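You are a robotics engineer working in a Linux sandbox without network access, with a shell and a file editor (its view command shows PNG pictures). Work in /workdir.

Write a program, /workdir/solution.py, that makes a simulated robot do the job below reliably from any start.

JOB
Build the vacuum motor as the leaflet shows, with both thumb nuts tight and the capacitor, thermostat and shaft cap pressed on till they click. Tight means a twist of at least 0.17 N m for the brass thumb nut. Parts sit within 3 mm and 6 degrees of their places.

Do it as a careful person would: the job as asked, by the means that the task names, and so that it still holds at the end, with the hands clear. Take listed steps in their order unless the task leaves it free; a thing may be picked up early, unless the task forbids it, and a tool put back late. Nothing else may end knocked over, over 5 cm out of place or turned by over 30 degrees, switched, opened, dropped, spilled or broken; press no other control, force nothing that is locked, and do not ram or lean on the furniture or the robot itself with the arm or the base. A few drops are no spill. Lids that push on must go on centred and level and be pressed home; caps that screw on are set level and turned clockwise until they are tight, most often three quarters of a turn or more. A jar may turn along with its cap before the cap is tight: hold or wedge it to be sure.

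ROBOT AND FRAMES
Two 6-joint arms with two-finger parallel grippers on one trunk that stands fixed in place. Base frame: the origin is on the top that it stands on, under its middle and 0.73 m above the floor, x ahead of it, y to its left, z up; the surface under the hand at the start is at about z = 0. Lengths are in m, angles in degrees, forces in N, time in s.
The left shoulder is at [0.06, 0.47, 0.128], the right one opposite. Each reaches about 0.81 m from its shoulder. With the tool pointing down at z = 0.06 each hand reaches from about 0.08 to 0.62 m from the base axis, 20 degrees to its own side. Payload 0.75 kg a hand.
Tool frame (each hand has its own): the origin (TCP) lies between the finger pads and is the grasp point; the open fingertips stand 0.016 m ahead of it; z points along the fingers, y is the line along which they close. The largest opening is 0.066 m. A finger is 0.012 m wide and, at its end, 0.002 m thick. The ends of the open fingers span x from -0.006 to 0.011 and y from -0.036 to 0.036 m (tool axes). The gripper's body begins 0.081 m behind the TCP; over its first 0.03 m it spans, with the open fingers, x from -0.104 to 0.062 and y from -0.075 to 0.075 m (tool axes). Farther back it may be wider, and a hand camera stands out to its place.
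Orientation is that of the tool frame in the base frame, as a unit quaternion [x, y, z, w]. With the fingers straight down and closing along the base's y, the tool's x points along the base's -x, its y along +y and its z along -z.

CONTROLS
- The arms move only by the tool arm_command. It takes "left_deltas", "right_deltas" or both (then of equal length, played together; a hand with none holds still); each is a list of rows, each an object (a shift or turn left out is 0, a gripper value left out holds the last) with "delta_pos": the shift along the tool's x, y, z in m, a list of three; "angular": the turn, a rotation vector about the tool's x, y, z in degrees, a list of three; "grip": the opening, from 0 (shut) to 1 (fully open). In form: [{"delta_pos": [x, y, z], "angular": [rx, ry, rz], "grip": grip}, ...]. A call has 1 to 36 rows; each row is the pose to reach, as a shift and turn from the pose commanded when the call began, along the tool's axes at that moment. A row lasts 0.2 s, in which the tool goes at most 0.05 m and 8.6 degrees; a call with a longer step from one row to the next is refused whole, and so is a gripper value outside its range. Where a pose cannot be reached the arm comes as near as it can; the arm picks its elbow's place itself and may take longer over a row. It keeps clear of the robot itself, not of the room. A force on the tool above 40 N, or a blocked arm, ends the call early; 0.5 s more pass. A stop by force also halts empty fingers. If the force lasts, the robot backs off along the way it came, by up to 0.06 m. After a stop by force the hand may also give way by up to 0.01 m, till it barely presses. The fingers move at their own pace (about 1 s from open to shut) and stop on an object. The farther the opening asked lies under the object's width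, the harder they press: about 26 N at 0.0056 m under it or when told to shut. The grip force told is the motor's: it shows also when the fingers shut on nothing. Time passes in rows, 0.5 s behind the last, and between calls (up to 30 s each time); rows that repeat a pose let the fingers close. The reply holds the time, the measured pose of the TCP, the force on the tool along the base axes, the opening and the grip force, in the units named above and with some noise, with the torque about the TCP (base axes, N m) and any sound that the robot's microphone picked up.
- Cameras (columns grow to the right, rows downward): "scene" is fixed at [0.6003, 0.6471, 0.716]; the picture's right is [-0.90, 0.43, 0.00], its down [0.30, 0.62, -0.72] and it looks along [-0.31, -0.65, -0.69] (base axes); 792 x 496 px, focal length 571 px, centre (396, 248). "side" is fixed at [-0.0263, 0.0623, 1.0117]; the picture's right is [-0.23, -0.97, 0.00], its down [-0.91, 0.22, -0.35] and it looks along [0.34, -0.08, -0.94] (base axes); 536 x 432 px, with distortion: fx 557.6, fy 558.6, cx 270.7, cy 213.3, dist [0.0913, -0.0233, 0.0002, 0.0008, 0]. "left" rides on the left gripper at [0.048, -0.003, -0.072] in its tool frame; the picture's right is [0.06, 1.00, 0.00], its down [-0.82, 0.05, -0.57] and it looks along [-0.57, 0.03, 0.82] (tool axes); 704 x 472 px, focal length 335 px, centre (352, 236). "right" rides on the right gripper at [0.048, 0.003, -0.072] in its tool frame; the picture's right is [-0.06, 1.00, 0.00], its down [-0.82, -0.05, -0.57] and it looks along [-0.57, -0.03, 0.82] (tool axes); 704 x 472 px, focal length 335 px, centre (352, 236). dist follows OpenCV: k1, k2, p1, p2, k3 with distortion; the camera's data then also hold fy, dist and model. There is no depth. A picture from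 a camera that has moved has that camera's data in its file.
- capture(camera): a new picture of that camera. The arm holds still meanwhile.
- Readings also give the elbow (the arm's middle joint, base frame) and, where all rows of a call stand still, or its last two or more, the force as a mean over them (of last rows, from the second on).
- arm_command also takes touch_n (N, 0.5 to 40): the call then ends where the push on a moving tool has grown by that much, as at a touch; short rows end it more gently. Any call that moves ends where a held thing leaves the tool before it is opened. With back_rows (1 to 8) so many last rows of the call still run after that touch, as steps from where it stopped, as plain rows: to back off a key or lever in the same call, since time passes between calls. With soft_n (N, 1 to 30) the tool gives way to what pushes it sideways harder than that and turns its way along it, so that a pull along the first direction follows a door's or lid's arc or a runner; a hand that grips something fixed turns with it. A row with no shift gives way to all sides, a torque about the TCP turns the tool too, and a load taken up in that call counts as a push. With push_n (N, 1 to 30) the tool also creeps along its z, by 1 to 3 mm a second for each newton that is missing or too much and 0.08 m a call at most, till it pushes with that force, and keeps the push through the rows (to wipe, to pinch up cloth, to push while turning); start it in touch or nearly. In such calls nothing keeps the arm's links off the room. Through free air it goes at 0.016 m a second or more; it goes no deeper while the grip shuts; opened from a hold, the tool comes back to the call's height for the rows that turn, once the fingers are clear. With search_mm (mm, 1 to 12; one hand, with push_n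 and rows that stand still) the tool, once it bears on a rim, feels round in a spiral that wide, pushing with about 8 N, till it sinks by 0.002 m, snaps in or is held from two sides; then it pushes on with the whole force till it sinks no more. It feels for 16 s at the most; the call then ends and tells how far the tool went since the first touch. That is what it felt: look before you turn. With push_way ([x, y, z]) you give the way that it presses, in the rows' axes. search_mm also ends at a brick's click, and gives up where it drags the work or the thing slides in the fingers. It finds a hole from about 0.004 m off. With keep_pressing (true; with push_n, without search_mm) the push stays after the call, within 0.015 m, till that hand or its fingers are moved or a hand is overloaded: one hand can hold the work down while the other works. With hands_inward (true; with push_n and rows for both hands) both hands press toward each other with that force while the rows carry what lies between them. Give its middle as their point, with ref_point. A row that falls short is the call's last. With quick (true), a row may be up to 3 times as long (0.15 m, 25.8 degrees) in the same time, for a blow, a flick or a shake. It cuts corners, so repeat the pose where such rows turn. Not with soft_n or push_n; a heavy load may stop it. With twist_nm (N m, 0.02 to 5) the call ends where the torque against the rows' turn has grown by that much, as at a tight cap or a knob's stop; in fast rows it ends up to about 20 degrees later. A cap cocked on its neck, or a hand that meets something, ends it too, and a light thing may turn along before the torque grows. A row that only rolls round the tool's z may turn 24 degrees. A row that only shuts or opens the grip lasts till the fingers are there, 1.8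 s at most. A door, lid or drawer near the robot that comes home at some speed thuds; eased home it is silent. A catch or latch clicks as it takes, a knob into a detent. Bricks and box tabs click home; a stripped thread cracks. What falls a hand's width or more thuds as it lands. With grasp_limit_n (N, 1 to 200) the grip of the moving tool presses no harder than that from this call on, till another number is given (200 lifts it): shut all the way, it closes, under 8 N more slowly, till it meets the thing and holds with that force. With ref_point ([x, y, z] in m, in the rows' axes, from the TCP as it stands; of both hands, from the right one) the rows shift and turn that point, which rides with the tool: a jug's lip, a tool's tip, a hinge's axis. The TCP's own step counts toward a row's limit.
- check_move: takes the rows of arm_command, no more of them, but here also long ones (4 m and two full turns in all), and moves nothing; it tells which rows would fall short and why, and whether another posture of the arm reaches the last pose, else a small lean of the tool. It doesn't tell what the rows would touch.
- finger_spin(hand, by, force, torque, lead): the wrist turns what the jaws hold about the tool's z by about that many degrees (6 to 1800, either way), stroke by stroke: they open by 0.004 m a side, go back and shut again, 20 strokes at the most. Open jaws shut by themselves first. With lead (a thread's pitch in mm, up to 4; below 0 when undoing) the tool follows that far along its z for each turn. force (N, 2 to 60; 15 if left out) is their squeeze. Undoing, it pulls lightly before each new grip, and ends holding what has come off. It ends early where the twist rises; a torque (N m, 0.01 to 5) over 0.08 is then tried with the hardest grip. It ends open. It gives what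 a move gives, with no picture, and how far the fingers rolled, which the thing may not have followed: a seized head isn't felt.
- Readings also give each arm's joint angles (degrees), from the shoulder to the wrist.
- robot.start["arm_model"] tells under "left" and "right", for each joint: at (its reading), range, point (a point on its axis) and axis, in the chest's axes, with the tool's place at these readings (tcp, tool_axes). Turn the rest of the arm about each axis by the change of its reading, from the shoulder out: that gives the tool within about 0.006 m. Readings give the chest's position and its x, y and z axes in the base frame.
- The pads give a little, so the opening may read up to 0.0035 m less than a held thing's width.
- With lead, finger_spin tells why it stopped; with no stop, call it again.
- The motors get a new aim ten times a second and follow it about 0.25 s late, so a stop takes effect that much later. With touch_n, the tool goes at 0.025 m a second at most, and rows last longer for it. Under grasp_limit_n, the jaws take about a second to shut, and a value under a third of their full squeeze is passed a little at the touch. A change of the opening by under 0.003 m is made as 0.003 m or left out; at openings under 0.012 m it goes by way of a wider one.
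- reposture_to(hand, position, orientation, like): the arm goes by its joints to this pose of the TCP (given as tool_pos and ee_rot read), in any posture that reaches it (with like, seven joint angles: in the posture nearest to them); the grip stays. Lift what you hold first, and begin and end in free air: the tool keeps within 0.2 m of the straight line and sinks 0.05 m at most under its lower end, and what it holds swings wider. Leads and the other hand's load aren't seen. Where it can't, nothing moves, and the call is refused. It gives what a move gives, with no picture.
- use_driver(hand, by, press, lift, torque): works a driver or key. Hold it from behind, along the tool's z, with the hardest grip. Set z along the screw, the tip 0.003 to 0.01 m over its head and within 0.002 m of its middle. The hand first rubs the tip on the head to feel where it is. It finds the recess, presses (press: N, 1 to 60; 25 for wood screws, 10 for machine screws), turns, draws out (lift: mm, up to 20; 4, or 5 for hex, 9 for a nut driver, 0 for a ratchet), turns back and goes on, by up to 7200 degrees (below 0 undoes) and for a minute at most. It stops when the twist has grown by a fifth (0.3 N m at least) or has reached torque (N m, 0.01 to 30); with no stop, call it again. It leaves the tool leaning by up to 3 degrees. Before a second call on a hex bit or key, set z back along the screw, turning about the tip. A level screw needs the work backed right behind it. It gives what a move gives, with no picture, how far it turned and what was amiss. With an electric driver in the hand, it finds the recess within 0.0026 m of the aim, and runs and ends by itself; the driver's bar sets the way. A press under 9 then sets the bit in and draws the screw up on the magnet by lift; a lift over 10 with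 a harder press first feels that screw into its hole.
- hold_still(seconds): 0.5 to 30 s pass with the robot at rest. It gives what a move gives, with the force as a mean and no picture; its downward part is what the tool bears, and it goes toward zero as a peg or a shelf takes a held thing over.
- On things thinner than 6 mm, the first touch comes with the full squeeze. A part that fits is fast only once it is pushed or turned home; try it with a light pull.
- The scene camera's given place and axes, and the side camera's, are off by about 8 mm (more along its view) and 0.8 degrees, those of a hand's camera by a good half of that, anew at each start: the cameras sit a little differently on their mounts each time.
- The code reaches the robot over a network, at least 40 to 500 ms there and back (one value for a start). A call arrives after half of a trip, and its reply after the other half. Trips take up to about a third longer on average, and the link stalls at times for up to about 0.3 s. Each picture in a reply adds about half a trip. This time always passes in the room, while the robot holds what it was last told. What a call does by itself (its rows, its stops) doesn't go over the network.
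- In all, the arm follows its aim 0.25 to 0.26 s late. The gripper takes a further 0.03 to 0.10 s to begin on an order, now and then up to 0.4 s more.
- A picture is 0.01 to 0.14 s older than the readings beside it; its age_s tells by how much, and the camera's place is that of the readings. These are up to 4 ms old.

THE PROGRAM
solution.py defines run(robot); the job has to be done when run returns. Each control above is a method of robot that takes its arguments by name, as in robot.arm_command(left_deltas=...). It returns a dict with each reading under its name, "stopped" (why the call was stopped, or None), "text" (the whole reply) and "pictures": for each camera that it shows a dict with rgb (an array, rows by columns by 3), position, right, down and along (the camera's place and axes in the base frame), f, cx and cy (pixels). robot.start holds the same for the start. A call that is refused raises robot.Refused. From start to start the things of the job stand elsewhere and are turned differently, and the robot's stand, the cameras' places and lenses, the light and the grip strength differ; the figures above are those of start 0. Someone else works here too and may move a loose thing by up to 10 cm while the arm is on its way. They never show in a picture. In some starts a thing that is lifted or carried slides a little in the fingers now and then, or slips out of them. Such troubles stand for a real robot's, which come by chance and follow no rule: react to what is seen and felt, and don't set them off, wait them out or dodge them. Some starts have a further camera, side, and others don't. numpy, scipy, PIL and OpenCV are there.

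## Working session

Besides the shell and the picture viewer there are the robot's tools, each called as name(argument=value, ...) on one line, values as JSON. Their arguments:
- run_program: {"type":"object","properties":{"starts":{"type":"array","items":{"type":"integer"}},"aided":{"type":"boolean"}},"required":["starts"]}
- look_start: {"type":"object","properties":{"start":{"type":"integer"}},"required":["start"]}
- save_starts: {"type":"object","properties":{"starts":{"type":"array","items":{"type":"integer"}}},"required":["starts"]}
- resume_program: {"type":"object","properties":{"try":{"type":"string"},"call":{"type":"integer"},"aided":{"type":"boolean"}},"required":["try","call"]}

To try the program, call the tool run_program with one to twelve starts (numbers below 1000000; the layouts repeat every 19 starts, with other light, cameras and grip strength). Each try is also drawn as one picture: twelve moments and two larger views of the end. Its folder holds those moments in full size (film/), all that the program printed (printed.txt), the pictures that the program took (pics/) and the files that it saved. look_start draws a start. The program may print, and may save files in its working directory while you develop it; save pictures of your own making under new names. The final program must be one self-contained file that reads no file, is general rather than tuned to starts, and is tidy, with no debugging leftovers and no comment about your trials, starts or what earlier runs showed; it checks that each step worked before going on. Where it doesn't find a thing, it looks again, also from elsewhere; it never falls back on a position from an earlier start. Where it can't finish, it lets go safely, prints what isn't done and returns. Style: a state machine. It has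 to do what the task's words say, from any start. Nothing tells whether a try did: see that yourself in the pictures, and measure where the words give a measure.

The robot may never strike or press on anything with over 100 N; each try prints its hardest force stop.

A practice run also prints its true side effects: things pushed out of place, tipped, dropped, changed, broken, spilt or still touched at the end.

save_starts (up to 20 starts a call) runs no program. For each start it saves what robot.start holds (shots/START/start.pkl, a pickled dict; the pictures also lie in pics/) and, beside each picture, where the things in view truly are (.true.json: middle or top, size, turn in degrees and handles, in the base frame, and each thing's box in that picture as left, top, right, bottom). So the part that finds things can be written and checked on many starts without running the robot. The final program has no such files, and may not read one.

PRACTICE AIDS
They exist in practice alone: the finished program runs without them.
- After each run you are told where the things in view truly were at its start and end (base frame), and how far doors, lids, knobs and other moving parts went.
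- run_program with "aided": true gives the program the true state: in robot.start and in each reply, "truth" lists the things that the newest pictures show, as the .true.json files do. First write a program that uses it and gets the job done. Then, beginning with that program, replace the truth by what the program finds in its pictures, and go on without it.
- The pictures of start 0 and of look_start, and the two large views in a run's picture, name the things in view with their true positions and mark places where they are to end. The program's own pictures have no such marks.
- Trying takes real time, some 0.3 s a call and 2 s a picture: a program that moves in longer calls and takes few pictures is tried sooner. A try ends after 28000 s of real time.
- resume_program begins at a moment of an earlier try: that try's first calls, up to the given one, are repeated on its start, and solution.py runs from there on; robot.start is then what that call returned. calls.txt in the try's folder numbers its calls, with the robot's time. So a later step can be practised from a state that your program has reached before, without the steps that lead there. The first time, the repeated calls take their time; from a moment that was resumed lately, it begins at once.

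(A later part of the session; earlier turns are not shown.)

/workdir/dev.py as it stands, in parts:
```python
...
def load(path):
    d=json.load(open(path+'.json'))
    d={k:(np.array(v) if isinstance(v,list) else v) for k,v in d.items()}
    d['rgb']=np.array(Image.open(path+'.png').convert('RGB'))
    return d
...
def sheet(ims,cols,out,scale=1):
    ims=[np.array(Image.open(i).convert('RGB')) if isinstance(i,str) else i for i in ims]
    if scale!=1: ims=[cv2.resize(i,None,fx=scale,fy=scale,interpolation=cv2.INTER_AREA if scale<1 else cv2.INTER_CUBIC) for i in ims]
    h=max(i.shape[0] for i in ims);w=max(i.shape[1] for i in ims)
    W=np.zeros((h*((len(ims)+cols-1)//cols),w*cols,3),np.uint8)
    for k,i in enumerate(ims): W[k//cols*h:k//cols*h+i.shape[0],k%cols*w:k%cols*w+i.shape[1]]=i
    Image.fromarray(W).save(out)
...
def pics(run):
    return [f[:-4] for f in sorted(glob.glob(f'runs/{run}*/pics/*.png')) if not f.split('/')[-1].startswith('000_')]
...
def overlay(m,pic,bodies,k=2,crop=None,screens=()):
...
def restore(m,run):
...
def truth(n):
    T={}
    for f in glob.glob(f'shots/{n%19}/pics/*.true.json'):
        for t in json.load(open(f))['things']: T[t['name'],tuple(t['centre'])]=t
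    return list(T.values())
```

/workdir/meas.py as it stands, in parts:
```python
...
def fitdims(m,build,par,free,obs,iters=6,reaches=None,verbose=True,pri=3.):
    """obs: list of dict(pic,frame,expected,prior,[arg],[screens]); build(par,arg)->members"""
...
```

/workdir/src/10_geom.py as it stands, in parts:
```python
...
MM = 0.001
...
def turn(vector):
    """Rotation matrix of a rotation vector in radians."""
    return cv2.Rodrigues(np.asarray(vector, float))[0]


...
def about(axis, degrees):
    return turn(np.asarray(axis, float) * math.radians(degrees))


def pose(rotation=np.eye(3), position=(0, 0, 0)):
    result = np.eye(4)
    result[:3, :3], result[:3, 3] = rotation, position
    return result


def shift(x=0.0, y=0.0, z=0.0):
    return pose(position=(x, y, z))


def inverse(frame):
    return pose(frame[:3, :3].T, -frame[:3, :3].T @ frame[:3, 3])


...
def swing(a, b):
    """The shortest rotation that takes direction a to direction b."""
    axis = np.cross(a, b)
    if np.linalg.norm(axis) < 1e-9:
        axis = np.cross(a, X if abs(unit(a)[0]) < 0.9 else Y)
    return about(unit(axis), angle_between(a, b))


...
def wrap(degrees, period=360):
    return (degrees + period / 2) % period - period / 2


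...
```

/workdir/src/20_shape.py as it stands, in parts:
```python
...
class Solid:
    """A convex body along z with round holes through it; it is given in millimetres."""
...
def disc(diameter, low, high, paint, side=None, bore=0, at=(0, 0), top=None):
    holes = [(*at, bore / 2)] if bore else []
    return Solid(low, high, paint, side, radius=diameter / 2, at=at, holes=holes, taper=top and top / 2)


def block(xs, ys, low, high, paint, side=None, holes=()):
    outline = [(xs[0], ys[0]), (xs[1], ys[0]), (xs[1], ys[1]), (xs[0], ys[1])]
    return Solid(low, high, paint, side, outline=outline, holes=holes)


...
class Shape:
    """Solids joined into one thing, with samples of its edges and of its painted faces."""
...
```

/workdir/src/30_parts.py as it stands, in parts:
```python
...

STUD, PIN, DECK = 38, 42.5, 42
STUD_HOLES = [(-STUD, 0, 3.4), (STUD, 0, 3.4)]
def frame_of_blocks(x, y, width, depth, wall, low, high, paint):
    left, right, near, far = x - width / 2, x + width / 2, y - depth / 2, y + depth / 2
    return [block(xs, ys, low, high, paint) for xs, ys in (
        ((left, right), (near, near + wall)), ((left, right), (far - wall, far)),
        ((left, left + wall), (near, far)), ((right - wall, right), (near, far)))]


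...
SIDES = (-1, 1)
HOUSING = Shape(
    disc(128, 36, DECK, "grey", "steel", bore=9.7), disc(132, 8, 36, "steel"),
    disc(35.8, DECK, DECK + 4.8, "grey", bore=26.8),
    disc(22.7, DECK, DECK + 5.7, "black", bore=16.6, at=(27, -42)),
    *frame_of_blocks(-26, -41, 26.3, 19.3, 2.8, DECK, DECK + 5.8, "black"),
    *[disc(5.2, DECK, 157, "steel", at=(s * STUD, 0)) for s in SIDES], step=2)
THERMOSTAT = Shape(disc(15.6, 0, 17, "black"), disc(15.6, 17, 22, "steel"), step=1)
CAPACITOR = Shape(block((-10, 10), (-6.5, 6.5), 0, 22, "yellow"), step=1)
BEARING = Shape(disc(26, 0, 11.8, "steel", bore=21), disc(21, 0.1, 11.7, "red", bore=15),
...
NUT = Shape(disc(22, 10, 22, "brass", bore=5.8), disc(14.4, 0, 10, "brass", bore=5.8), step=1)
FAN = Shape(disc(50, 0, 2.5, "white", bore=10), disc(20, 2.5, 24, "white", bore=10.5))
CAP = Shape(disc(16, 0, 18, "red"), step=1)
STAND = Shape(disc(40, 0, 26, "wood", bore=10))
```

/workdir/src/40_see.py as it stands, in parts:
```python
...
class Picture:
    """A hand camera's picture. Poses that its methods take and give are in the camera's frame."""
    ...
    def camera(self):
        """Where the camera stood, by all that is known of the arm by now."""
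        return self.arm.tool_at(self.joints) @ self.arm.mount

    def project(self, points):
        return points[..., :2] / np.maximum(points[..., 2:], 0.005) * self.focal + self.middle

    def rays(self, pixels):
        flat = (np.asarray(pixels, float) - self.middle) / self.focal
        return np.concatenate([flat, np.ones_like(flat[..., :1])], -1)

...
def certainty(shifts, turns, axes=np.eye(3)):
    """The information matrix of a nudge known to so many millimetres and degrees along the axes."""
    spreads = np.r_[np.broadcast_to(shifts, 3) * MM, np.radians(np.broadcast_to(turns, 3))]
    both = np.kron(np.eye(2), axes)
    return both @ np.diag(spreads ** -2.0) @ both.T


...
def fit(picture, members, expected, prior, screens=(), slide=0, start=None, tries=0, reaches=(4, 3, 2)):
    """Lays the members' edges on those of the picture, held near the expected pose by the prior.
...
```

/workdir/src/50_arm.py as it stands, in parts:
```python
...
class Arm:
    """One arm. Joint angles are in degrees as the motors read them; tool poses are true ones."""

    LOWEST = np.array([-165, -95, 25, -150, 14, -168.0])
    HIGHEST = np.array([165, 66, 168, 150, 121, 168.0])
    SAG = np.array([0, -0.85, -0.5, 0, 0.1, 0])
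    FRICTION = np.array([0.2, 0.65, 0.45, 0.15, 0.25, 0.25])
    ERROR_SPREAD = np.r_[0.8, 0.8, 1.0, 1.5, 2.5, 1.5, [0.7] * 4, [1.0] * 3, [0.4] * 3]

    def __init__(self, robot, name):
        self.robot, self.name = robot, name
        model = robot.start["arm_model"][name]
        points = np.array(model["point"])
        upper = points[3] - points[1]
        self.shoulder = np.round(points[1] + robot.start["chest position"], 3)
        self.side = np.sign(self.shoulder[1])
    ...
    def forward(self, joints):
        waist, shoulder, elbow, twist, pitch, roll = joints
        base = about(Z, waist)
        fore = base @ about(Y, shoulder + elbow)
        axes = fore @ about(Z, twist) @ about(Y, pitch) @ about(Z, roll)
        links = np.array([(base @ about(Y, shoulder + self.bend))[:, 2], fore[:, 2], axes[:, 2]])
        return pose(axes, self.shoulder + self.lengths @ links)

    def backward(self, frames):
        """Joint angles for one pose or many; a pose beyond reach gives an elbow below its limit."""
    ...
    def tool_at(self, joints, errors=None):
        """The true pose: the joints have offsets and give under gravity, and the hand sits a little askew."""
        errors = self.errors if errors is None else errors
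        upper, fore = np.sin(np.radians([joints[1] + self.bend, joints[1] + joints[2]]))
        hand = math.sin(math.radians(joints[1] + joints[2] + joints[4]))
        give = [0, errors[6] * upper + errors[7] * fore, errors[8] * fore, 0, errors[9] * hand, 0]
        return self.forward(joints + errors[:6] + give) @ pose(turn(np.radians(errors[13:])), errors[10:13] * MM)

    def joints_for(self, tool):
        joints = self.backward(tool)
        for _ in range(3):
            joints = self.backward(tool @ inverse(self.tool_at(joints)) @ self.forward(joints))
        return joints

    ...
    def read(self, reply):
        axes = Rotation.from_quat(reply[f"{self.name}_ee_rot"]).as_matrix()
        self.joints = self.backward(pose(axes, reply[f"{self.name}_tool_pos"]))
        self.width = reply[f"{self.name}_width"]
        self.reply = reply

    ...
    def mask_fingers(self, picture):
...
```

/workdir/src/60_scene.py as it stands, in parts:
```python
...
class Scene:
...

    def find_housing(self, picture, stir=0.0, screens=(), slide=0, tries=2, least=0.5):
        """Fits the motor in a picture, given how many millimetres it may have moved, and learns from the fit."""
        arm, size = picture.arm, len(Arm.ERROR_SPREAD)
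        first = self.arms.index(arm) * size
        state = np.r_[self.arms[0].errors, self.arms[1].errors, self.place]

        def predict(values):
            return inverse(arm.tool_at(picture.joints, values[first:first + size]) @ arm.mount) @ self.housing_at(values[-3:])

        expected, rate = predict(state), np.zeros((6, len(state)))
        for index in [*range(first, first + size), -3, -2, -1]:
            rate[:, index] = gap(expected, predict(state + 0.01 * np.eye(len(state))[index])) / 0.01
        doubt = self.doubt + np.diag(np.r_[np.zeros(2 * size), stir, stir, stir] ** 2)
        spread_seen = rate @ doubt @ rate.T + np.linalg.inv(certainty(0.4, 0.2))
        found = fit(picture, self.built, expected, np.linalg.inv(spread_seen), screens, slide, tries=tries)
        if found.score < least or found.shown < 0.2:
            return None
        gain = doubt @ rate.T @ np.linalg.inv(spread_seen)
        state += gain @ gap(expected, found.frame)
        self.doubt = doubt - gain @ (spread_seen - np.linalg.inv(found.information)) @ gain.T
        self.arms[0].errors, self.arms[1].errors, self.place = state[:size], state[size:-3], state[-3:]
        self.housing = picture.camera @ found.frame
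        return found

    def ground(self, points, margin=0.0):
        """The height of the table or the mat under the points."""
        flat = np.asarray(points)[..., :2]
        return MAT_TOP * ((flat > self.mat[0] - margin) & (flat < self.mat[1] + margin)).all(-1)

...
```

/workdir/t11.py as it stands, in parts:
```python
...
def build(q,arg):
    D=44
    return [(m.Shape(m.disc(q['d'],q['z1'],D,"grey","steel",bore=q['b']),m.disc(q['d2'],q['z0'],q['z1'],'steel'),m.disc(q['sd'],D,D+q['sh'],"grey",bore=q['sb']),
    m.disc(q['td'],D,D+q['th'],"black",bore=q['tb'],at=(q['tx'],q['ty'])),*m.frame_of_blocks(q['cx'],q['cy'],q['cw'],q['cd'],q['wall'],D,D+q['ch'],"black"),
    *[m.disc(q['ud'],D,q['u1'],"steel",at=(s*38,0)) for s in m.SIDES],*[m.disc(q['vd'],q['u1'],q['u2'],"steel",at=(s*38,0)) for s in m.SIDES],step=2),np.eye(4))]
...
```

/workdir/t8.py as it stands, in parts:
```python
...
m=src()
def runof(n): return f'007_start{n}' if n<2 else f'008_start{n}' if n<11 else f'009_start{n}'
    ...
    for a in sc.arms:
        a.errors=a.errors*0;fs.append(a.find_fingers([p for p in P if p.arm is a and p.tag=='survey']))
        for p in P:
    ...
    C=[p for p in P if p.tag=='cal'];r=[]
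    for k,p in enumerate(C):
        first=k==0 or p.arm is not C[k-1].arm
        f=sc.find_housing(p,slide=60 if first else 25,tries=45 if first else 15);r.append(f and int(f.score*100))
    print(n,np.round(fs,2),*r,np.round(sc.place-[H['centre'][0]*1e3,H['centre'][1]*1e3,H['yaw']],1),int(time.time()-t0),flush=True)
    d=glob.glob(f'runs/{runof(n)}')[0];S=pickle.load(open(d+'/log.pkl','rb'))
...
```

```bash
cd /workdir && python3 - <<'E'
p='/workdir/src/30_parts.py';s=open(p).read()
s=s.replace('38, 42.5, 42','38, 42.5, 44')
a=s.index('HOUSING = Shape(');b=s.index('THERMOSTAT =')
s=s[:a]+'''HOUSING = Shape(
    disc(127.7, 37.6, DECK, "grey", "steel", bore=9.6), disc(132.2, 10, 37.6, "steel"),
    disc(35.7, DECK, DECK + 4.6, "grey", bore=26.7),
    disc(22.7, DECK, DECK + 5.5, "black", bore=16.5, at=(27, -41.8)),
    *frame_of_blocks(-26, -40.9, 26.3, 19.4, 2.7, DECK, DECK + 5.7, "black"),
    *[disc(5.1, DECK, 143.6, "steel", at=(s * STUD, 0)) for s in SIDES],
    *[disc(6, 143.6, 158, "steel", at=(s * STUD, 0)) for s in SIDES], step=2)
'''+s[b:]
open(p,'w').write(s)
p='/workdir/src/50_arm.py';s=open(p).read()
s=s.replace('np.r_[0.8, 0.8, 1.0, 1.5, 2.5, 1.5, [0.7] * 4, [1.0] * 3, [0.4] * 3]','np.r_[0.9, 0.8, 0.9, 2.2, 1.6, 2.1, [0.45] * 6, 1.3, 0.7, 1.0, [0.3] * 3]\n    MIDDLE = np.array([0, 0, 80, 0, 85, 0])')
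a=s.index('        """The true pose: the joints');b=s.index('    def joints_for')
s=s[:a]+'''        """The true pose: the joints' readings are off in zero and in scale, and the hand sits a little askew."""
        errors = self.errors if errors is None else errors
        true = joints + errors[:6] + errors[6:12] * np.radians(joints - self.MIDDLE)
        return self.forward(true) @ pose(turn(np.radians(errors[15:])), errors[12:15] * MM)

'''+s[b:]
open(p,'w').write(s)
p='/workdir/src/60_scene.py';s=open(p).read()
s=s.replace('tries=2, least=0.5):','tries=6, least=0.5, learn=True):')
s=s.replace('''            return None
        gain =''','''            return None
        if not learn:
            return found
        gain =''')
s=s.replace('''    def ground(self''','''    def calibrate(self, pictures):
        """Learns from the clearest pictures first; returns those in which the housing was found."""
        fits = [(self.find_housing(picture, slide=60, tries=45, learn=False), picture) for picture in pictures]
        ranked = sorted((pair for pair in fits if pair[0]), key=lambda pair: -pair[0].score)
        return [picture for _, picture in ranked if self.find_housing(picture, slide=60, tries=45, least=0.58)]

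    def ground(self''')
open(p,'w').write(s)
p='/workdir/t8.py';s=open(p).read()
s=s.replace('a.errors=a.errors*0;','a.errors=np.zeros(18);')
a=s.index('    for k,p in enumerate(C):');b=s.index('    print(n,')
s=s[:a]+'''    sc.calibrate(C)
    for p in C:
        f=sc.find_housing(p,learn=False);r.append(f and int(f.score*100))
'''+s[b:]
open(p,'w').write(s)
E
export OMP_NUM_THREADS=1 OPENBLAS_NUM_THREADS=1; python3 t8.py 0 1 2 3 4 5 6 7 8 9 > v/o1 & python3 t8.py 10 11 12 13 14 15 16 17 18 > v/o2; wait; cat v/o1 v/o2
python3 - <<'E'
from t8 import *
out=[]
for n in range(19):
    sc,P=restore(m,runof(n));out.append(P[19].rgb)
sheet(out,5,'v/a.png',.5)
E
```

```text
0 [0.85 0.85] 73 71 70 69 75 69 75 70 70 67 69 72 66 75 [-2.8 -1.  -0.3] 13
1 [0.91 0.89] 72 71 74 69 71 74 74 79 76 76 76 78 76 80 [-3.   1.1  0.6] 12
2 [0.89 0.9 ] 75 71 75 71 70 76 78 74 71 73 71 73 73 75 [-1.3 -0.4 -0.2] 14
3 [0.91 0.91] 74 73 76 69 74 74 78 75 74 74 77 75 77 [1.4 2.1 0.3] 13
4 [0.9 0.9] 75 74 73 68 72 74 77 73 72 73 71 73 70 75 [ 3.1  1.4 -0.2] 13
5 [0.89 0.9 ] 72 70 75 70 72 75 78 78 77 75 75 73 74 79 [ 0.9  2.1 -0.2] 11
6 [0.89 0.91] 69 69 68 63 70 68 76 77 78 75 76 77 75 80 [ 1.4  1.7 -0.3] 9
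7 [0.88 0.9 ] 77 74 77 70 72 77 80 78 77 78 76 77 76 79 [ 2.1  0.3 -0.2] 12
8 [0.9  0.88] 76 74 76 72 74 76 78 70 70 69 67 70 68 74 [-1.6 -0.5 -0.1] 10
9 [0.9  0.91] 75 74 76 71 74 75 78 75 76 75 77 77 79 [0.5 3.  0.2] 9
10 [0.91 0.92] 74 73 76 70 75 75 78 79 79 77 77 79 78 80 [-5.2 -0.8  0.8] 13
11 [0.87 0.91] 74 72 74 70 72 75 77 78 77 77 75 76 77 80 [-2.3  0.7  0.1] 10
12 [0.9 0.9] 71 70 73 70 71 73 76 76 76 74 75 76 73 77 [ 1.  -2.4 -0.2] 12
13 [0.87 0.89] 76 75 77 73 74 77 79 70 68 70 67 68 68 73 [ 2.6 -3.8 -0.4] 12
14 [0.9  0.91] 67 67 69 64 67 69 75 74 73 70 72 74 73 75 [ 0.5 -5.3 -0.3] 12
15 [0.9  0.92] 73 74 73 69 76 71 76 78 76 73 77 75 75 79 [ 4.  -3.5  0.5] 12
16 [0.91 0.91] 72 77 76 71 75 75 76 75 79 77 78 79 78 79 [ 8.1  2.  -0.5] 11
17 [0.9 0.9] 74 74 76 69 74 76 77 73 70 68 69 74 70 75 [0.1 3.8 0.2] 12
18 [0.86 0.89] 71 69 73 67 71 70 76 70 71 69 67 72 70 74 [-4.  -2.2 -0.2] 10
```

View /workdir/v/a.png

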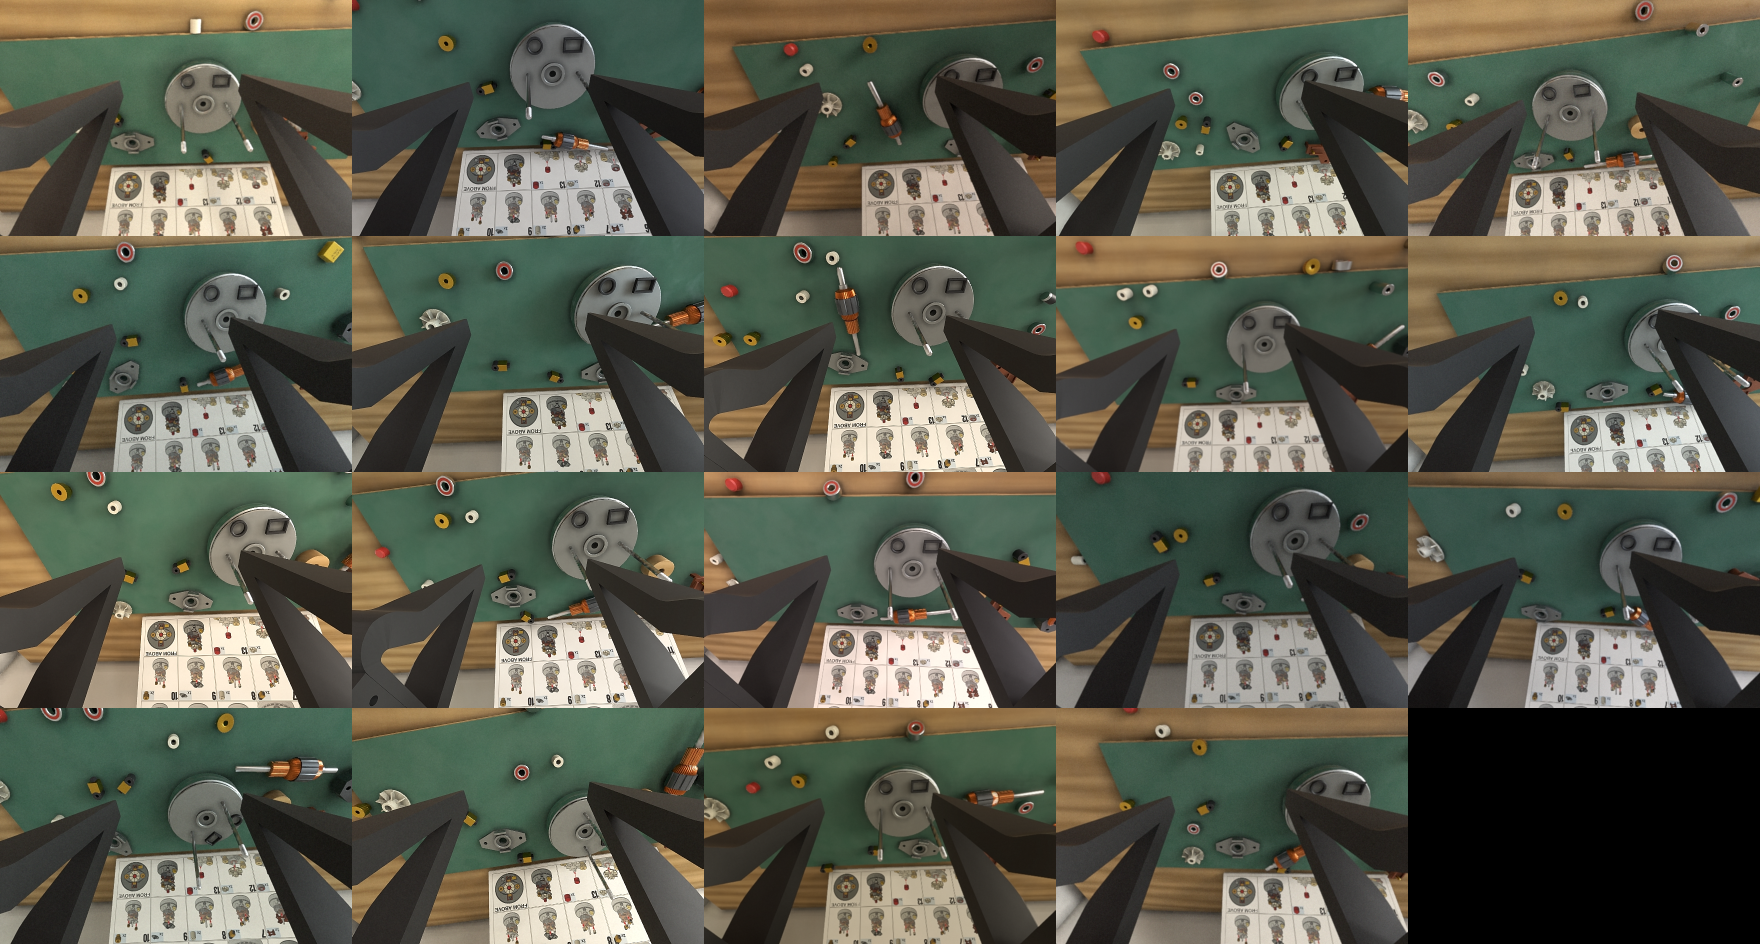

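```bash
cd /workdir && cat >> dev.py <<'E'
def adopt(m,sc,f,width=.066):
    a=sc.arms['right' in f];p=m.Picture(load(f),a);p.joints=a.backward(p.read@m.inverse(a.nominal_mount));p.width=width;return a.mask_fingers(p)
def crop(p,world,half,k):
    u,v=p.project((np.linalg.inv(p.camera)@np.r_[world,1])[:3]);return cv2.resize(cv2.getRectSubPix(np.ascontiguousarray(p.rgb),(2*half,2*half),(float(u),float(v))),None,fx=k,fy=k,interpolation=cv2.INTER_CUBIC)
E
python3 - <<'E'
from t8 import *
sc,P=restore(m,runof(0));F=pics('004_start0');print(len(F))
def where(p,u,v,z):
    C=p.camera;d=C[:3,:3]@p.rays([u,v]);return C[:3,3]+d*(z-C[2,3])/d[2]
th=where(P[0],275,43,.008);ca=where(P[6],347,92,.007);st=where(P[4],422,260,.038);print(th,ca,st)
out=[]
for rg,w,h in((range(7,10),th,50),(range(14,17),ca,50),(range(39,42),(.446,-.327,.024),80),(range(17,20),st,80)):
    for i in rg: p=adopt(m,sc,F[i]);out.append(crop(p,w,h,200/h))
sheet(out,6,'v/a.png',.75)
E
```

```text
72
[0.1867 0.3493 0.008 ] [0.1026 0.2249 0.007 ] [0.3892 0.1266 0.038 ]
```

View /workdir/v/a.png

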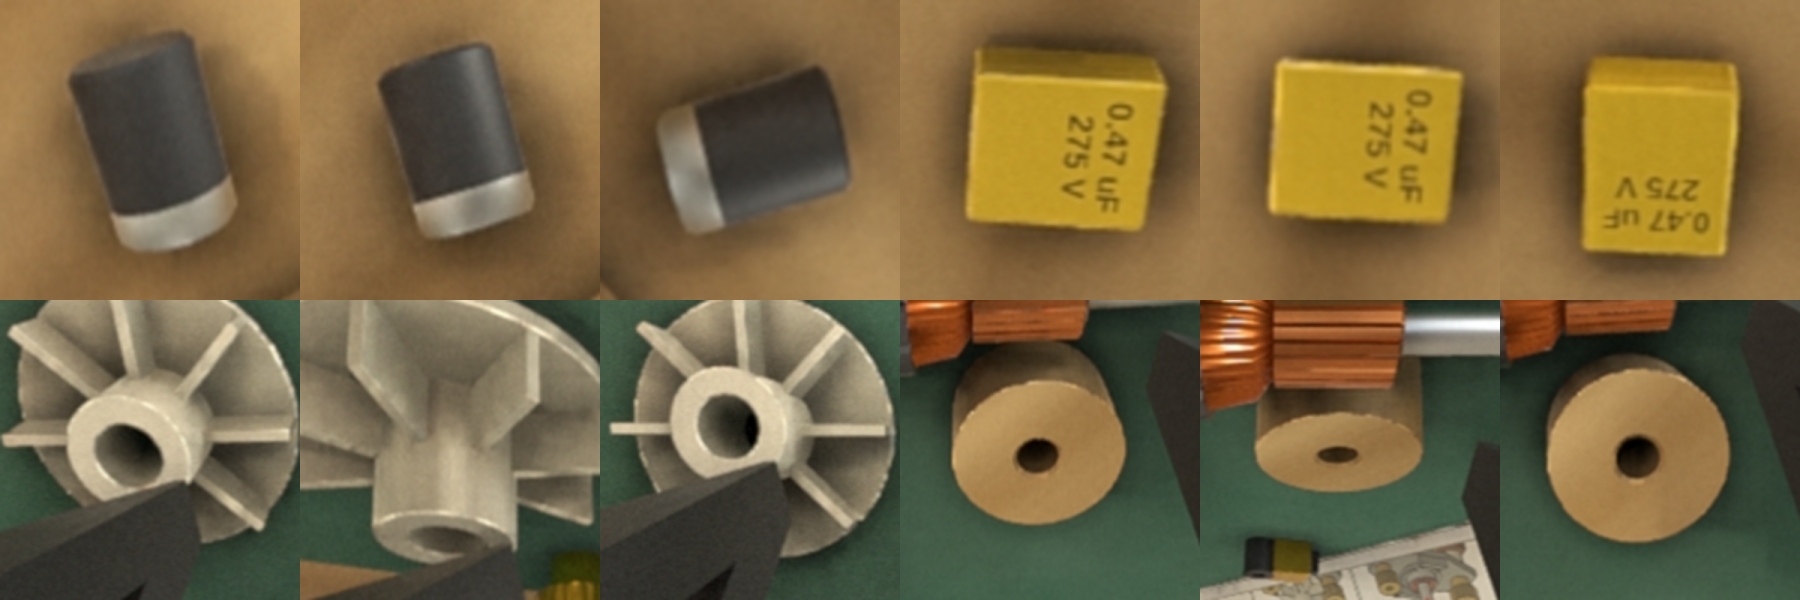

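```bash
cd /workdir && cat > t12.py <<'E'
from t8 import *
from meas import fitdims
sc,P=restore(m,runof(0));F=pics('004_start0')
I=np.eye(4);out=[]
def go(idx,build,par,frames,hh):
    obs=[]
    for i in idx:
        p=adopt(m,sc,F[i]);C=p.camera;pr=m.certainty((8,8,.4),(.5,.5,15),C[:3,:3].T);mem=build(par,None)
        f=max((m.fit(p,mem,m.inverse(C)@W,pr,slide=30) for W in frames),key=lambda f:f.score)
        obs.append(dict(pic=p,frame=f.frame,expected=m.inverse(C)@frames[0]@I if 0 else m.inverse(C)@m.pose(m.swing((C@f.frame)[:3,:3]@hh,m.Z)@(C@f.frame)[:3,:3],[*(C@f.frame)[:2,3],frames[0][2,3]]),prior=pr))
    par=fitdims(m,build,par,list(par),obs,iters=7,reaches=[8,6,4,3,3,2,2])
    for o in obs[:3]: out.append(overlay(m,o['pic'],[(build(par,None),o['frame'])],2.5,crop=380))
    print([np.round((o['pic'].camera@o['frame'])[:3,3],4) for o in obs])
lying=lambda x,y,z,a:m.pose(m.about(m.Z,a)@m.about(m.Y,90),(x,y,z))
go(range(7,10),lambda q,a:[(m.Shape(m.disc(q['d'],-12,q['a'],'black'),m.disc(q['d2'],q['a'],q['b'],'steel'),step=1),I)],dict(d=15.8,a=7,b=12,d2=15.8),[lying(.1867,.3493,.008,a) for a in range(-60,60,10)],-m.X)
go(range(14,17),lambda q,a:[(m.Shape(m.block((-q['w']/2,q['w']/2),(0,q['d']),-q['h']/2,q['h']/2,'yellow'),step=1),I)],dict(w=20,d=13,h=24),[m.pose(m.about(m.Z,a)@m.about(m.X,90),(.1026,.2249,0)) for a in range(60,120,10)],m.Y)
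def fan(q,a):
    bl=[m.Solid(q['t'],q['h'],'white',outline=np.array([(q['hub']/2,-q['w']/2),(q['r'],-q['w']/2),(q['r'],q['w']/2),(q['hub']/2,q['w']/2)])@m.about(m.Z,45*k)[:2,:2].T) for k in range(8)]
    return [(m.Shape(m.disc(q['d'],0,q['t'],'white',bore=10),m.disc(q['hub'],q['t'],q['H'],'white',bore=q['b']),*bl,step=1),I)]
go(range(39,43),fan,dict(d=50,t=2.5,h=14,w=2,r=24.5,hub=19,H=24,b=10),[m.pose(m.about(m.Z,a),(.446,-.327,.012)) for a in range(0,45,5)],m.Z)
go(range(17,21),lambda q,a:[(m.Shape(m.disc(q['d'],0,q['h'],'wood',bore=q['b'])),I)],dict(d=40,h=28,b=10),[m.shift(.386,.13,.012)],m.Z)
sheet(out,6,'v/a.png',.75)
E
python3 t12.py
```

```text
score 0.729 d=15.33(0.09) a=4.73(0.07) b=9.86(0.09) d2=15.92(0.16)
[array([0.1875, 0.3499, 0.008 ]), array([0.1876, 0.3503, 0.008 ]), array([0.1875, 0.3496, 0.008 ])]
score 0.798 w=20.26(0.09) d=11.45(0.30) h=24.33(0.10)
[array([ 0.1037,  0.2261, -0.0001]), array([0.1038, 0.2265, 0.0001]), array([ 0.1041,  0.2263, -0.    ])]
score 0.649 d=52.16(0.09) t=2.50(0.09) h=12.30(0.09) w=2.12(0.03) r=25.49(0.05) hub=19.96(0.05) H=22.39(0.11) b=10.19(0.09)
[array([ 0.4439, -0.3278,  0.012 ]), array([ 0.4525, -0.3261,  0.0121]), array([ 0.4426, -0.3284,  0.0118]), array([ 0.4432, -0.3311,  0.012 ])]
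score 0.798 d=44.13(0.09) h=27.41(0.18) b=10.16(0.15)
[array([0.3881, 0.1234, 0.0121]), array([0.388 , 0.1234, 0.012 ]), array([0.3883, 0.1232, 0.012 ]), array([0.3877, 0.1229, 0.012 ])]
```

View /workdir/v/a.png

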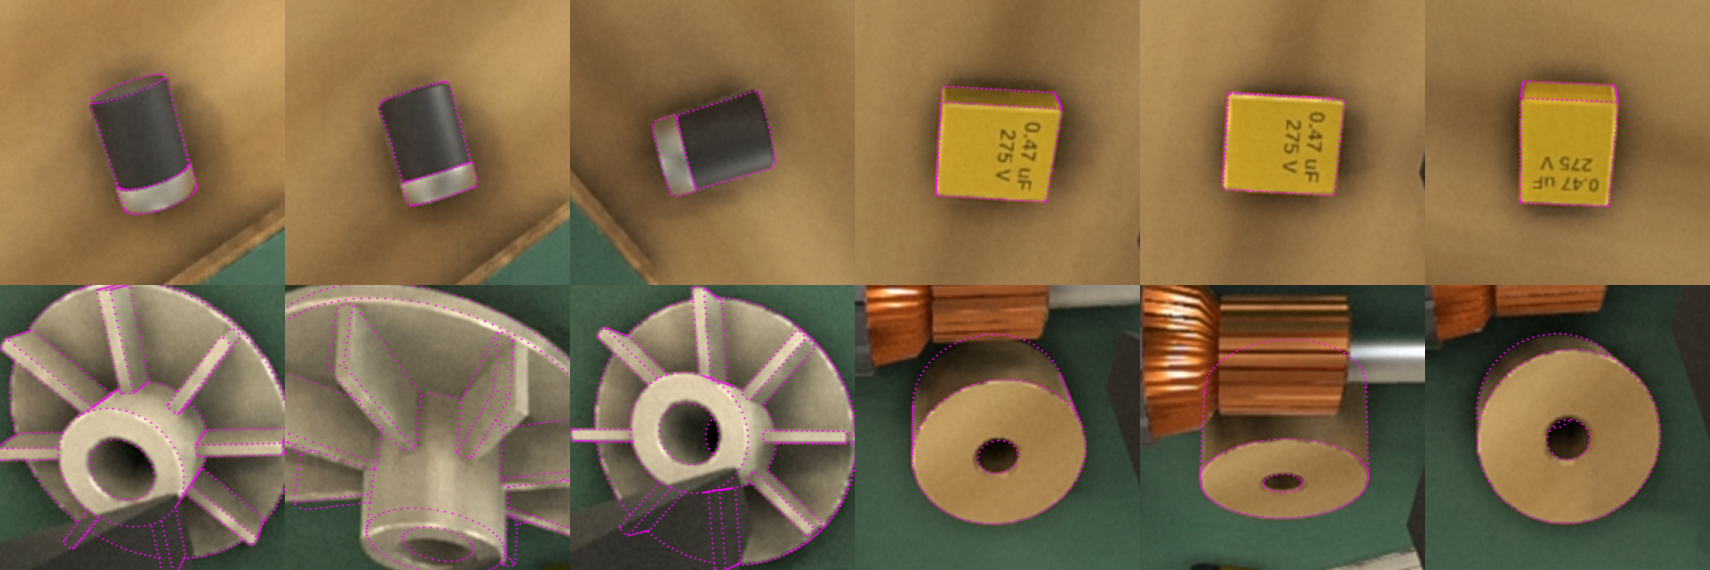

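```bash
cd /workdir && python3 - <<'E'
p='/workdir/src/30_parts.py';s=open(p).read()
s=s.replace('block((-10, 10), (-6.5, 6.5), 0, 22, "yellow")','block((-10, 10), (-6.25, 6.25), 0, 24, "yellow")')
s=s.replace('STAND = Shape(disc(40, 0, 26, "wood", bore=10))','STAND = Shape(disc(44, 0, 27, "wood", bore=10.2))')
s=s.replace('FAN = Shape(disc(50, 0, 2.5, "white", bore=10), disc(20, 2.5, 24, "white", bore=10.5))','''BLADE = np.array([(9.8, -1), (25.2, -1), (25.2, 1), (9.8, 1)])
FAN = Shape(disc(51.6, 0, 2.5, "white", bore=10), disc(19.7, 2.5, 23.5, "white", bore=10),
            *[Solid(2.5, 13, "white", outline=BLADE @ about(Z, angle)[:2, :2]) for angle in range(0, 360, 45)])''')
open(p,'w').write(s)
from t8 import *
print({t['name']:t['size'] for t in truth(0)})
for n in range(19):
    sc,P=restore(m,runof(n));G=[];rows=[]
    for p in P:
        if p.tag!='survey': continue
        l=np.log(cv2.GaussianBlur(p.rgb.astype('f'),(0,0),1.5)+10);c=np.dstack([l[...,0]-l[...,1],l[...,2]-l[...,1],l.mean(2)])
        v,u=np.mgrid[:472,:704];C=p.camera;d=p.rays(np.dstack([u,v]))@C[:3,:3].T;W=C[:3,3]+d*((.012-C[2,3])/np.minimum(d[...,2:],-1e-3))
        ok=(p.free>0)&(W[...,0]>.03)&(W[...,0]<.56)&(abs(W[...,1])<.6)
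        g=ok&(c[...,0]<-.18)&(c[...,1]<.1);g=cv2.morphologyEx(g.astype('uint8'),cv2.MORPH_OPEN,np.ones((7,7)))>0;w=ok&(c[...,0]>.1)&(c[...,1]<-.15)
        rows.append(np.r_[np.median(c[g],0) if g.sum()>3000 else [np.nan]*3,np.median(c[w],0) if w.sum()>8000 else [np.nan]*3])
        G.append(W[g&(W[...,:2]-C[:2,3]).__pow__(2).sum(2).__lt__(.25**2)][:,:2])
    G=np.vstack(G);r=cv2.minAreaRect(G.astype('f')*1000);rows=np.array(rows)
    print(n,np.round(np.r_[r[0],r[1]]),round(m.wrap(r[2],90),1),np.round(np.percentile(G,[.03,99.97],axis=0).T.ravel()*1e3),np.round(np.nanmedian(rows[:8],0),2),np.round(np.nanmedian(rows[8:],0),2),np.round(np.nanstd(rows[:8],0)[[0,2,5]],2))
E
```

```text
{'motor housing': [0.132, 0.132, 0.159], 'ball bearing': [0.026, 0.026, 0.012], 'long steel spacer': [0.016, 0.016, 0.032], 'short nylon spacer': [0.016, 0.016, 0.019], 'field coil': [0.092, 0.056, 0.036], 'armature': [0.037, 0.037, 0.16], 'brush plate': [0.094, 0.104, 0.034], 'carbon brush': [0.016, 0.036, 0.018], 'end bracket': [0.098, 0.054, 0.014], 'cooling fan': [0.05, 0.05, 0.024], 'brass thumb nut': [0.022, 0.022, 0.022]}
0 [363.  -5. 766. 296.] -0.2 [ 215.  510. -386.  365.] [-0.29 -0.22  4.51  0.22 -0.42  4.83] [-0.28 -0.23  4.59  0.23 -0.43  4.93] [0.   0.08 0.11]
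1 [312.  -9. 297. 755.] 0.5 [ 163.  461. -386.  367.] [-0.29 -0.15  4.34  0.22 -0.34  4.74] [-0.33 -0.13  4.39  0.2  -0.32  4.67] [0.01 0.05 0.11]
2 [361.  84. 755. 295.] -0.0 [ 214.  507. -292.  459.] [-0.24 -0.2   4.35  0.28 -0.4   4.68] [-0.25 -0.21  4.23  0.28 -0.41  4.57] [0.   0.02 0.13]
3 [366.  92. 296. 757.] 0.3 [ 218.  514. -285.  469.] [-0.32 -0.18  4.26  0.2  -0.36  4.61] [-0.33 -0.18  4.44  0.2  -0.38  4.74] [0.01 0.1  0.17]
4 [363. -72. 298. 757.] 1.4 [ 208.  515. -450.  305.] [-0.34 -0.16  4.49  0.18 -0.36  4.81] [-0.29 -0.18  4.44  0.22 -0.37  4.83] [0.01 0.07 0.04]
5 [316.  49. 297. 770.] 0.1 [ 168.  464. -335.  420.] [-0.31 -0.17  4.33  0.2  -0.35  4.71] [-0.35 -0.15  4.49  0.17 -0.35  4.76] [0.01 0.08 0.14]
6 [315.  92. 298. 758.] 0.1 [ 167.  463. -285.  468.] [-0.31 -0.16  4.4   0.21 -0.34  4.69] [-0.33 -0.16  4.49  0.19 -0.36  4.78] [0.01 0.06 0.13]
7 [317.  40. 298. 755.] 0.2 [ 170.  466. -336.  416.] [-0.26 -0.22  4.31  0.26 -0.4   4.61] [-0.28 -0.21  4.34  0.24 -0.41  4.61] [0.   0.04 0.12]
8 [362. -10. 756. 299.] -0.5 [ 215.  513. -386.  366.] [-0.3  -0.17  4.35  0.22 -0.37  4.73] [-0.29 -0.18  4.44  0.23 -0.38  4.78] [0.   0.03 0.16]
9 [364.  94. 301. 760.] 0.7 [ 217.  514. -285.  468.] [-0.3  -0.15  4.43  0.23 -0.34  4.68] [-0.35 -0.14  4.47  0.17 -0.33  4.77] [0.   0.07 0.17]
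10 [309.  39. 296. 757.] 0.2 [ 161.  457. -339.  417.] [-0.26 -0.23  4.45  0.23 -0.4   4.81] [-0.26 -0.23  4.65  0.25 -0.44  4.87] [0.   0.05 0.13]
11 [312.  43. 297. 761.] 0.0 [ 165.  460. -337.  417.] [-0.32 -0.18  4.54  0.19 -0.36  4.85] [-0.31 -0.2   4.54  0.21 -0.4   4.82] [0.01 0.04 0.15]
12 [367. -12. 757. 299.] -0.5 [ 216.  516. -389.  366.] [-0.32 -0.1   4.46  0.19 -0.3   4.81] [-0.26 -0.16  4.59  0.27 -0.35  4.88] [0.   0.08 0.13]
13 [317.  36. 756. 299.] -0.6 [ 168.  466. -341.  414.] [-0.35 -0.12  4.28  0.18 -0.31  4.57] [-0.32 -0.14  4.33  0.2  -0.34  4.67] [0.   0.06 0.17]
14 [365.  38. 767. 297.] -0.7 [ 216.  516. -344.  412.] [-0.33 -0.11  4.23  0.2  -0.3   4.56] [-0.33 -0.11  4.35  0.2  -0.31  4.65] [0.   0.04 0.14]
15 [319. -11. 300. 759.] 0.1 [ 171.  467. -390.  365.] [-0.27 -0.21  4.31  0.24 -0.39  4.68] [-0.34 -0.18  4.39  0.19 -0.38  4.66] [0.   0.06 0.16]
16 [322.  43. 757. 299.] -0.1 [ 175.  470. -335.  419.] [-0.33 -0.17  4.4   0.18 -0.36  4.79] [-0.3  -0.2   4.53  0.22 -0.41  4.79] [0.   0.06 0.15]
17 [364.  -6. 296. 758.] 0.4 [ 216.  512. -384.  371.] [-0.28 -0.22  4.43  0.24 -0.4   4.75] [-0.27 -0.27  4.3   0.25 -0.46  4.67] [0.01 0.07 0.09]
18 [360.  87. 757. 296.] -0.5 [ 210.  509. -290.  463.] [-0.28 -0.19  4.42  0.24 -0.38  4.68] [-0.3  -0.18  4.37  0.22 -0.37  4.69] [0.   0.05 0.13]
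```

```bash
cd /workdir && python3 - <<'E'
p='/workdir/src/30_parts.py';s=open(p).read()
a=s.index('BLADE =');b=s.index('CAP =')
s=s[:a]+'''BLADE = np.array([(9.4, -1), (24.5, -1), (24.5, 1), (9.4, 1)])
FAN = Shape(disc(50, 0, 2.5, "white", bore=9.7), disc(19.2, 2.5, 24, "white", bore=9.7),
            *[Solid(2.5, 13.5, "white", outline=BLADE @ about(Z, angle)[:2, :2]) for angle in range(0, 360, 45)])
'''+s[b:]
open(p,'w').write(s)
E
cat > t13.py <<'E'
"collect paint colours from truth poses"
from t8 import *
SH={'ball bearing':m.BEARING,'long steel spacer':m.SPACER,'short nylon spacer':m.NYLON,'field coil':m.COIL,'brush plate':m.PLATE,'carbon brush':m.BRUSH,'end bracket':m.BRACKET,'cooling fan':m.FAN,'brass thumb nut':m.NUT}
def feat(rgb):
    l=np.log(rgb+10.);return np.stack([l[...,0]-l[...,1],l[...,2]-l[...,1],l.mean(-1)],-1)
REF=np.array([[-.30,-.17,4.42],[.22,-.37,4.75]]);RGB=np.exp(np.c_[REF[:,0],[0,0],REF[:,1]]+(REF[:,2]-(REF[:,0]+REF[:,1])/3)[:,None])-10;print(RGB)
out=[]
for n in range(19):
    sc,P=restore(m,runof(n))
    best={}
    for p in P:
        if p.tag!='survey': continue
        c=feat(cv2.GaussianBlur(p.rgb.astype('f'),(0,0),1.))
        v,u=np.mgrid[:472,:704];C=p.camera;d=p.rays(np.dstack([u,v]))@C[:3,:3].T;W=C[:3,3]+d*((.02-C[2,3])/np.minimum(d[...,2:],-1e-3))
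        ok=(p.free>0)&(W[...,0]>.03)&(W[...,0]<.47+.04*(sc.place[0]>300))&(abs(W[...,1])<.6)
        for name,M,lo in(('cap',(c[...,0]>.75)&(abs(c[...,1])<.2),9),('cond',(c[...,1]<-.95)&(c[...,0]<.24)&(c[...,2]>4.3),13)):
            M=cv2.morphologyEx((M&ok).astype('uint8'),cv2.MORPH_OPEN,np.ones((lo,lo)));k,lab,st,ce=cv2.connectedComponentsWithStats(M)
            for i in range(1,k):
                w=W[int(ce[i,1]),int(ce[i,0])];q=-np.linalg.norm(w-C[:3,3])+.00005*min(st[i,4],900)
                if 25<ce[i,1] and q>best.get(name,(-9,))[0]: best[name]=(q,crop(p,w,30,3),w)
    for name in('cap','cond'):
        out.append(best[name][1] if name in best else np.zeros((180,180,3),'uint8'))
    print(n,[np.round(b[2][:2],2) for b in best.values()],end='; ')
sheet(out[0::2]+[out[0]*0]+out[1::2],10,'v/a.png')
E
python3 t13.py
```

```text
[[ 62.      87.1899  71.9957]
 [141.4113 111.5104  73.9314]]
0 [array([0.1 , 0.23]), array([ 0.23, -0.38])]; 1 [array([0.17, 0.36]), array([ 0.17, -0.3 ])]; 2 [array([ 0.22, -0.2 ])]; 3 [array([0.18, 0.33]), array([ 0.2 , -0.24])]; 4 [array([0.2 , 0.36]), array([ 0.24, -0.38])]; 5 [array([0.18, 0.21]), array([ 0.19, -0.33])]; 6 [array([0.11, 0.28]), array([ 0.14, -0.29])]; 7 [array([0.21, 0.36]), array([ 0.24, -0.29])]; 8 [array([0.17, 0.33]), array([ 0.16, -0.29])]; 9 [array([ 0.32, -0.25])]; 10 [array([0.2 , 0.45]), array([ 0.15, -0.27])]; 11 [array([0.28, 0.33]), array([ 0.26, -0.34])]; 12 [array([0.27, 0.35]), array([ 0.2, -0.3])]; 13 [array([0.27, 0.39]), array([ 0.18, -0.24])]; 14 [array([0.22, 0.2 ]), array([ 0.17, -0.27])]; 15 [array([ 0.28, -0.18]), array([ 0.18, -0.29])]; 16 [array([0.22, 0.43]), array([ 0.2 , -0.35])]; 17 [array([0.3 , 0.29])]; 18 [array([ 0.16, -0.22])]; 
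```

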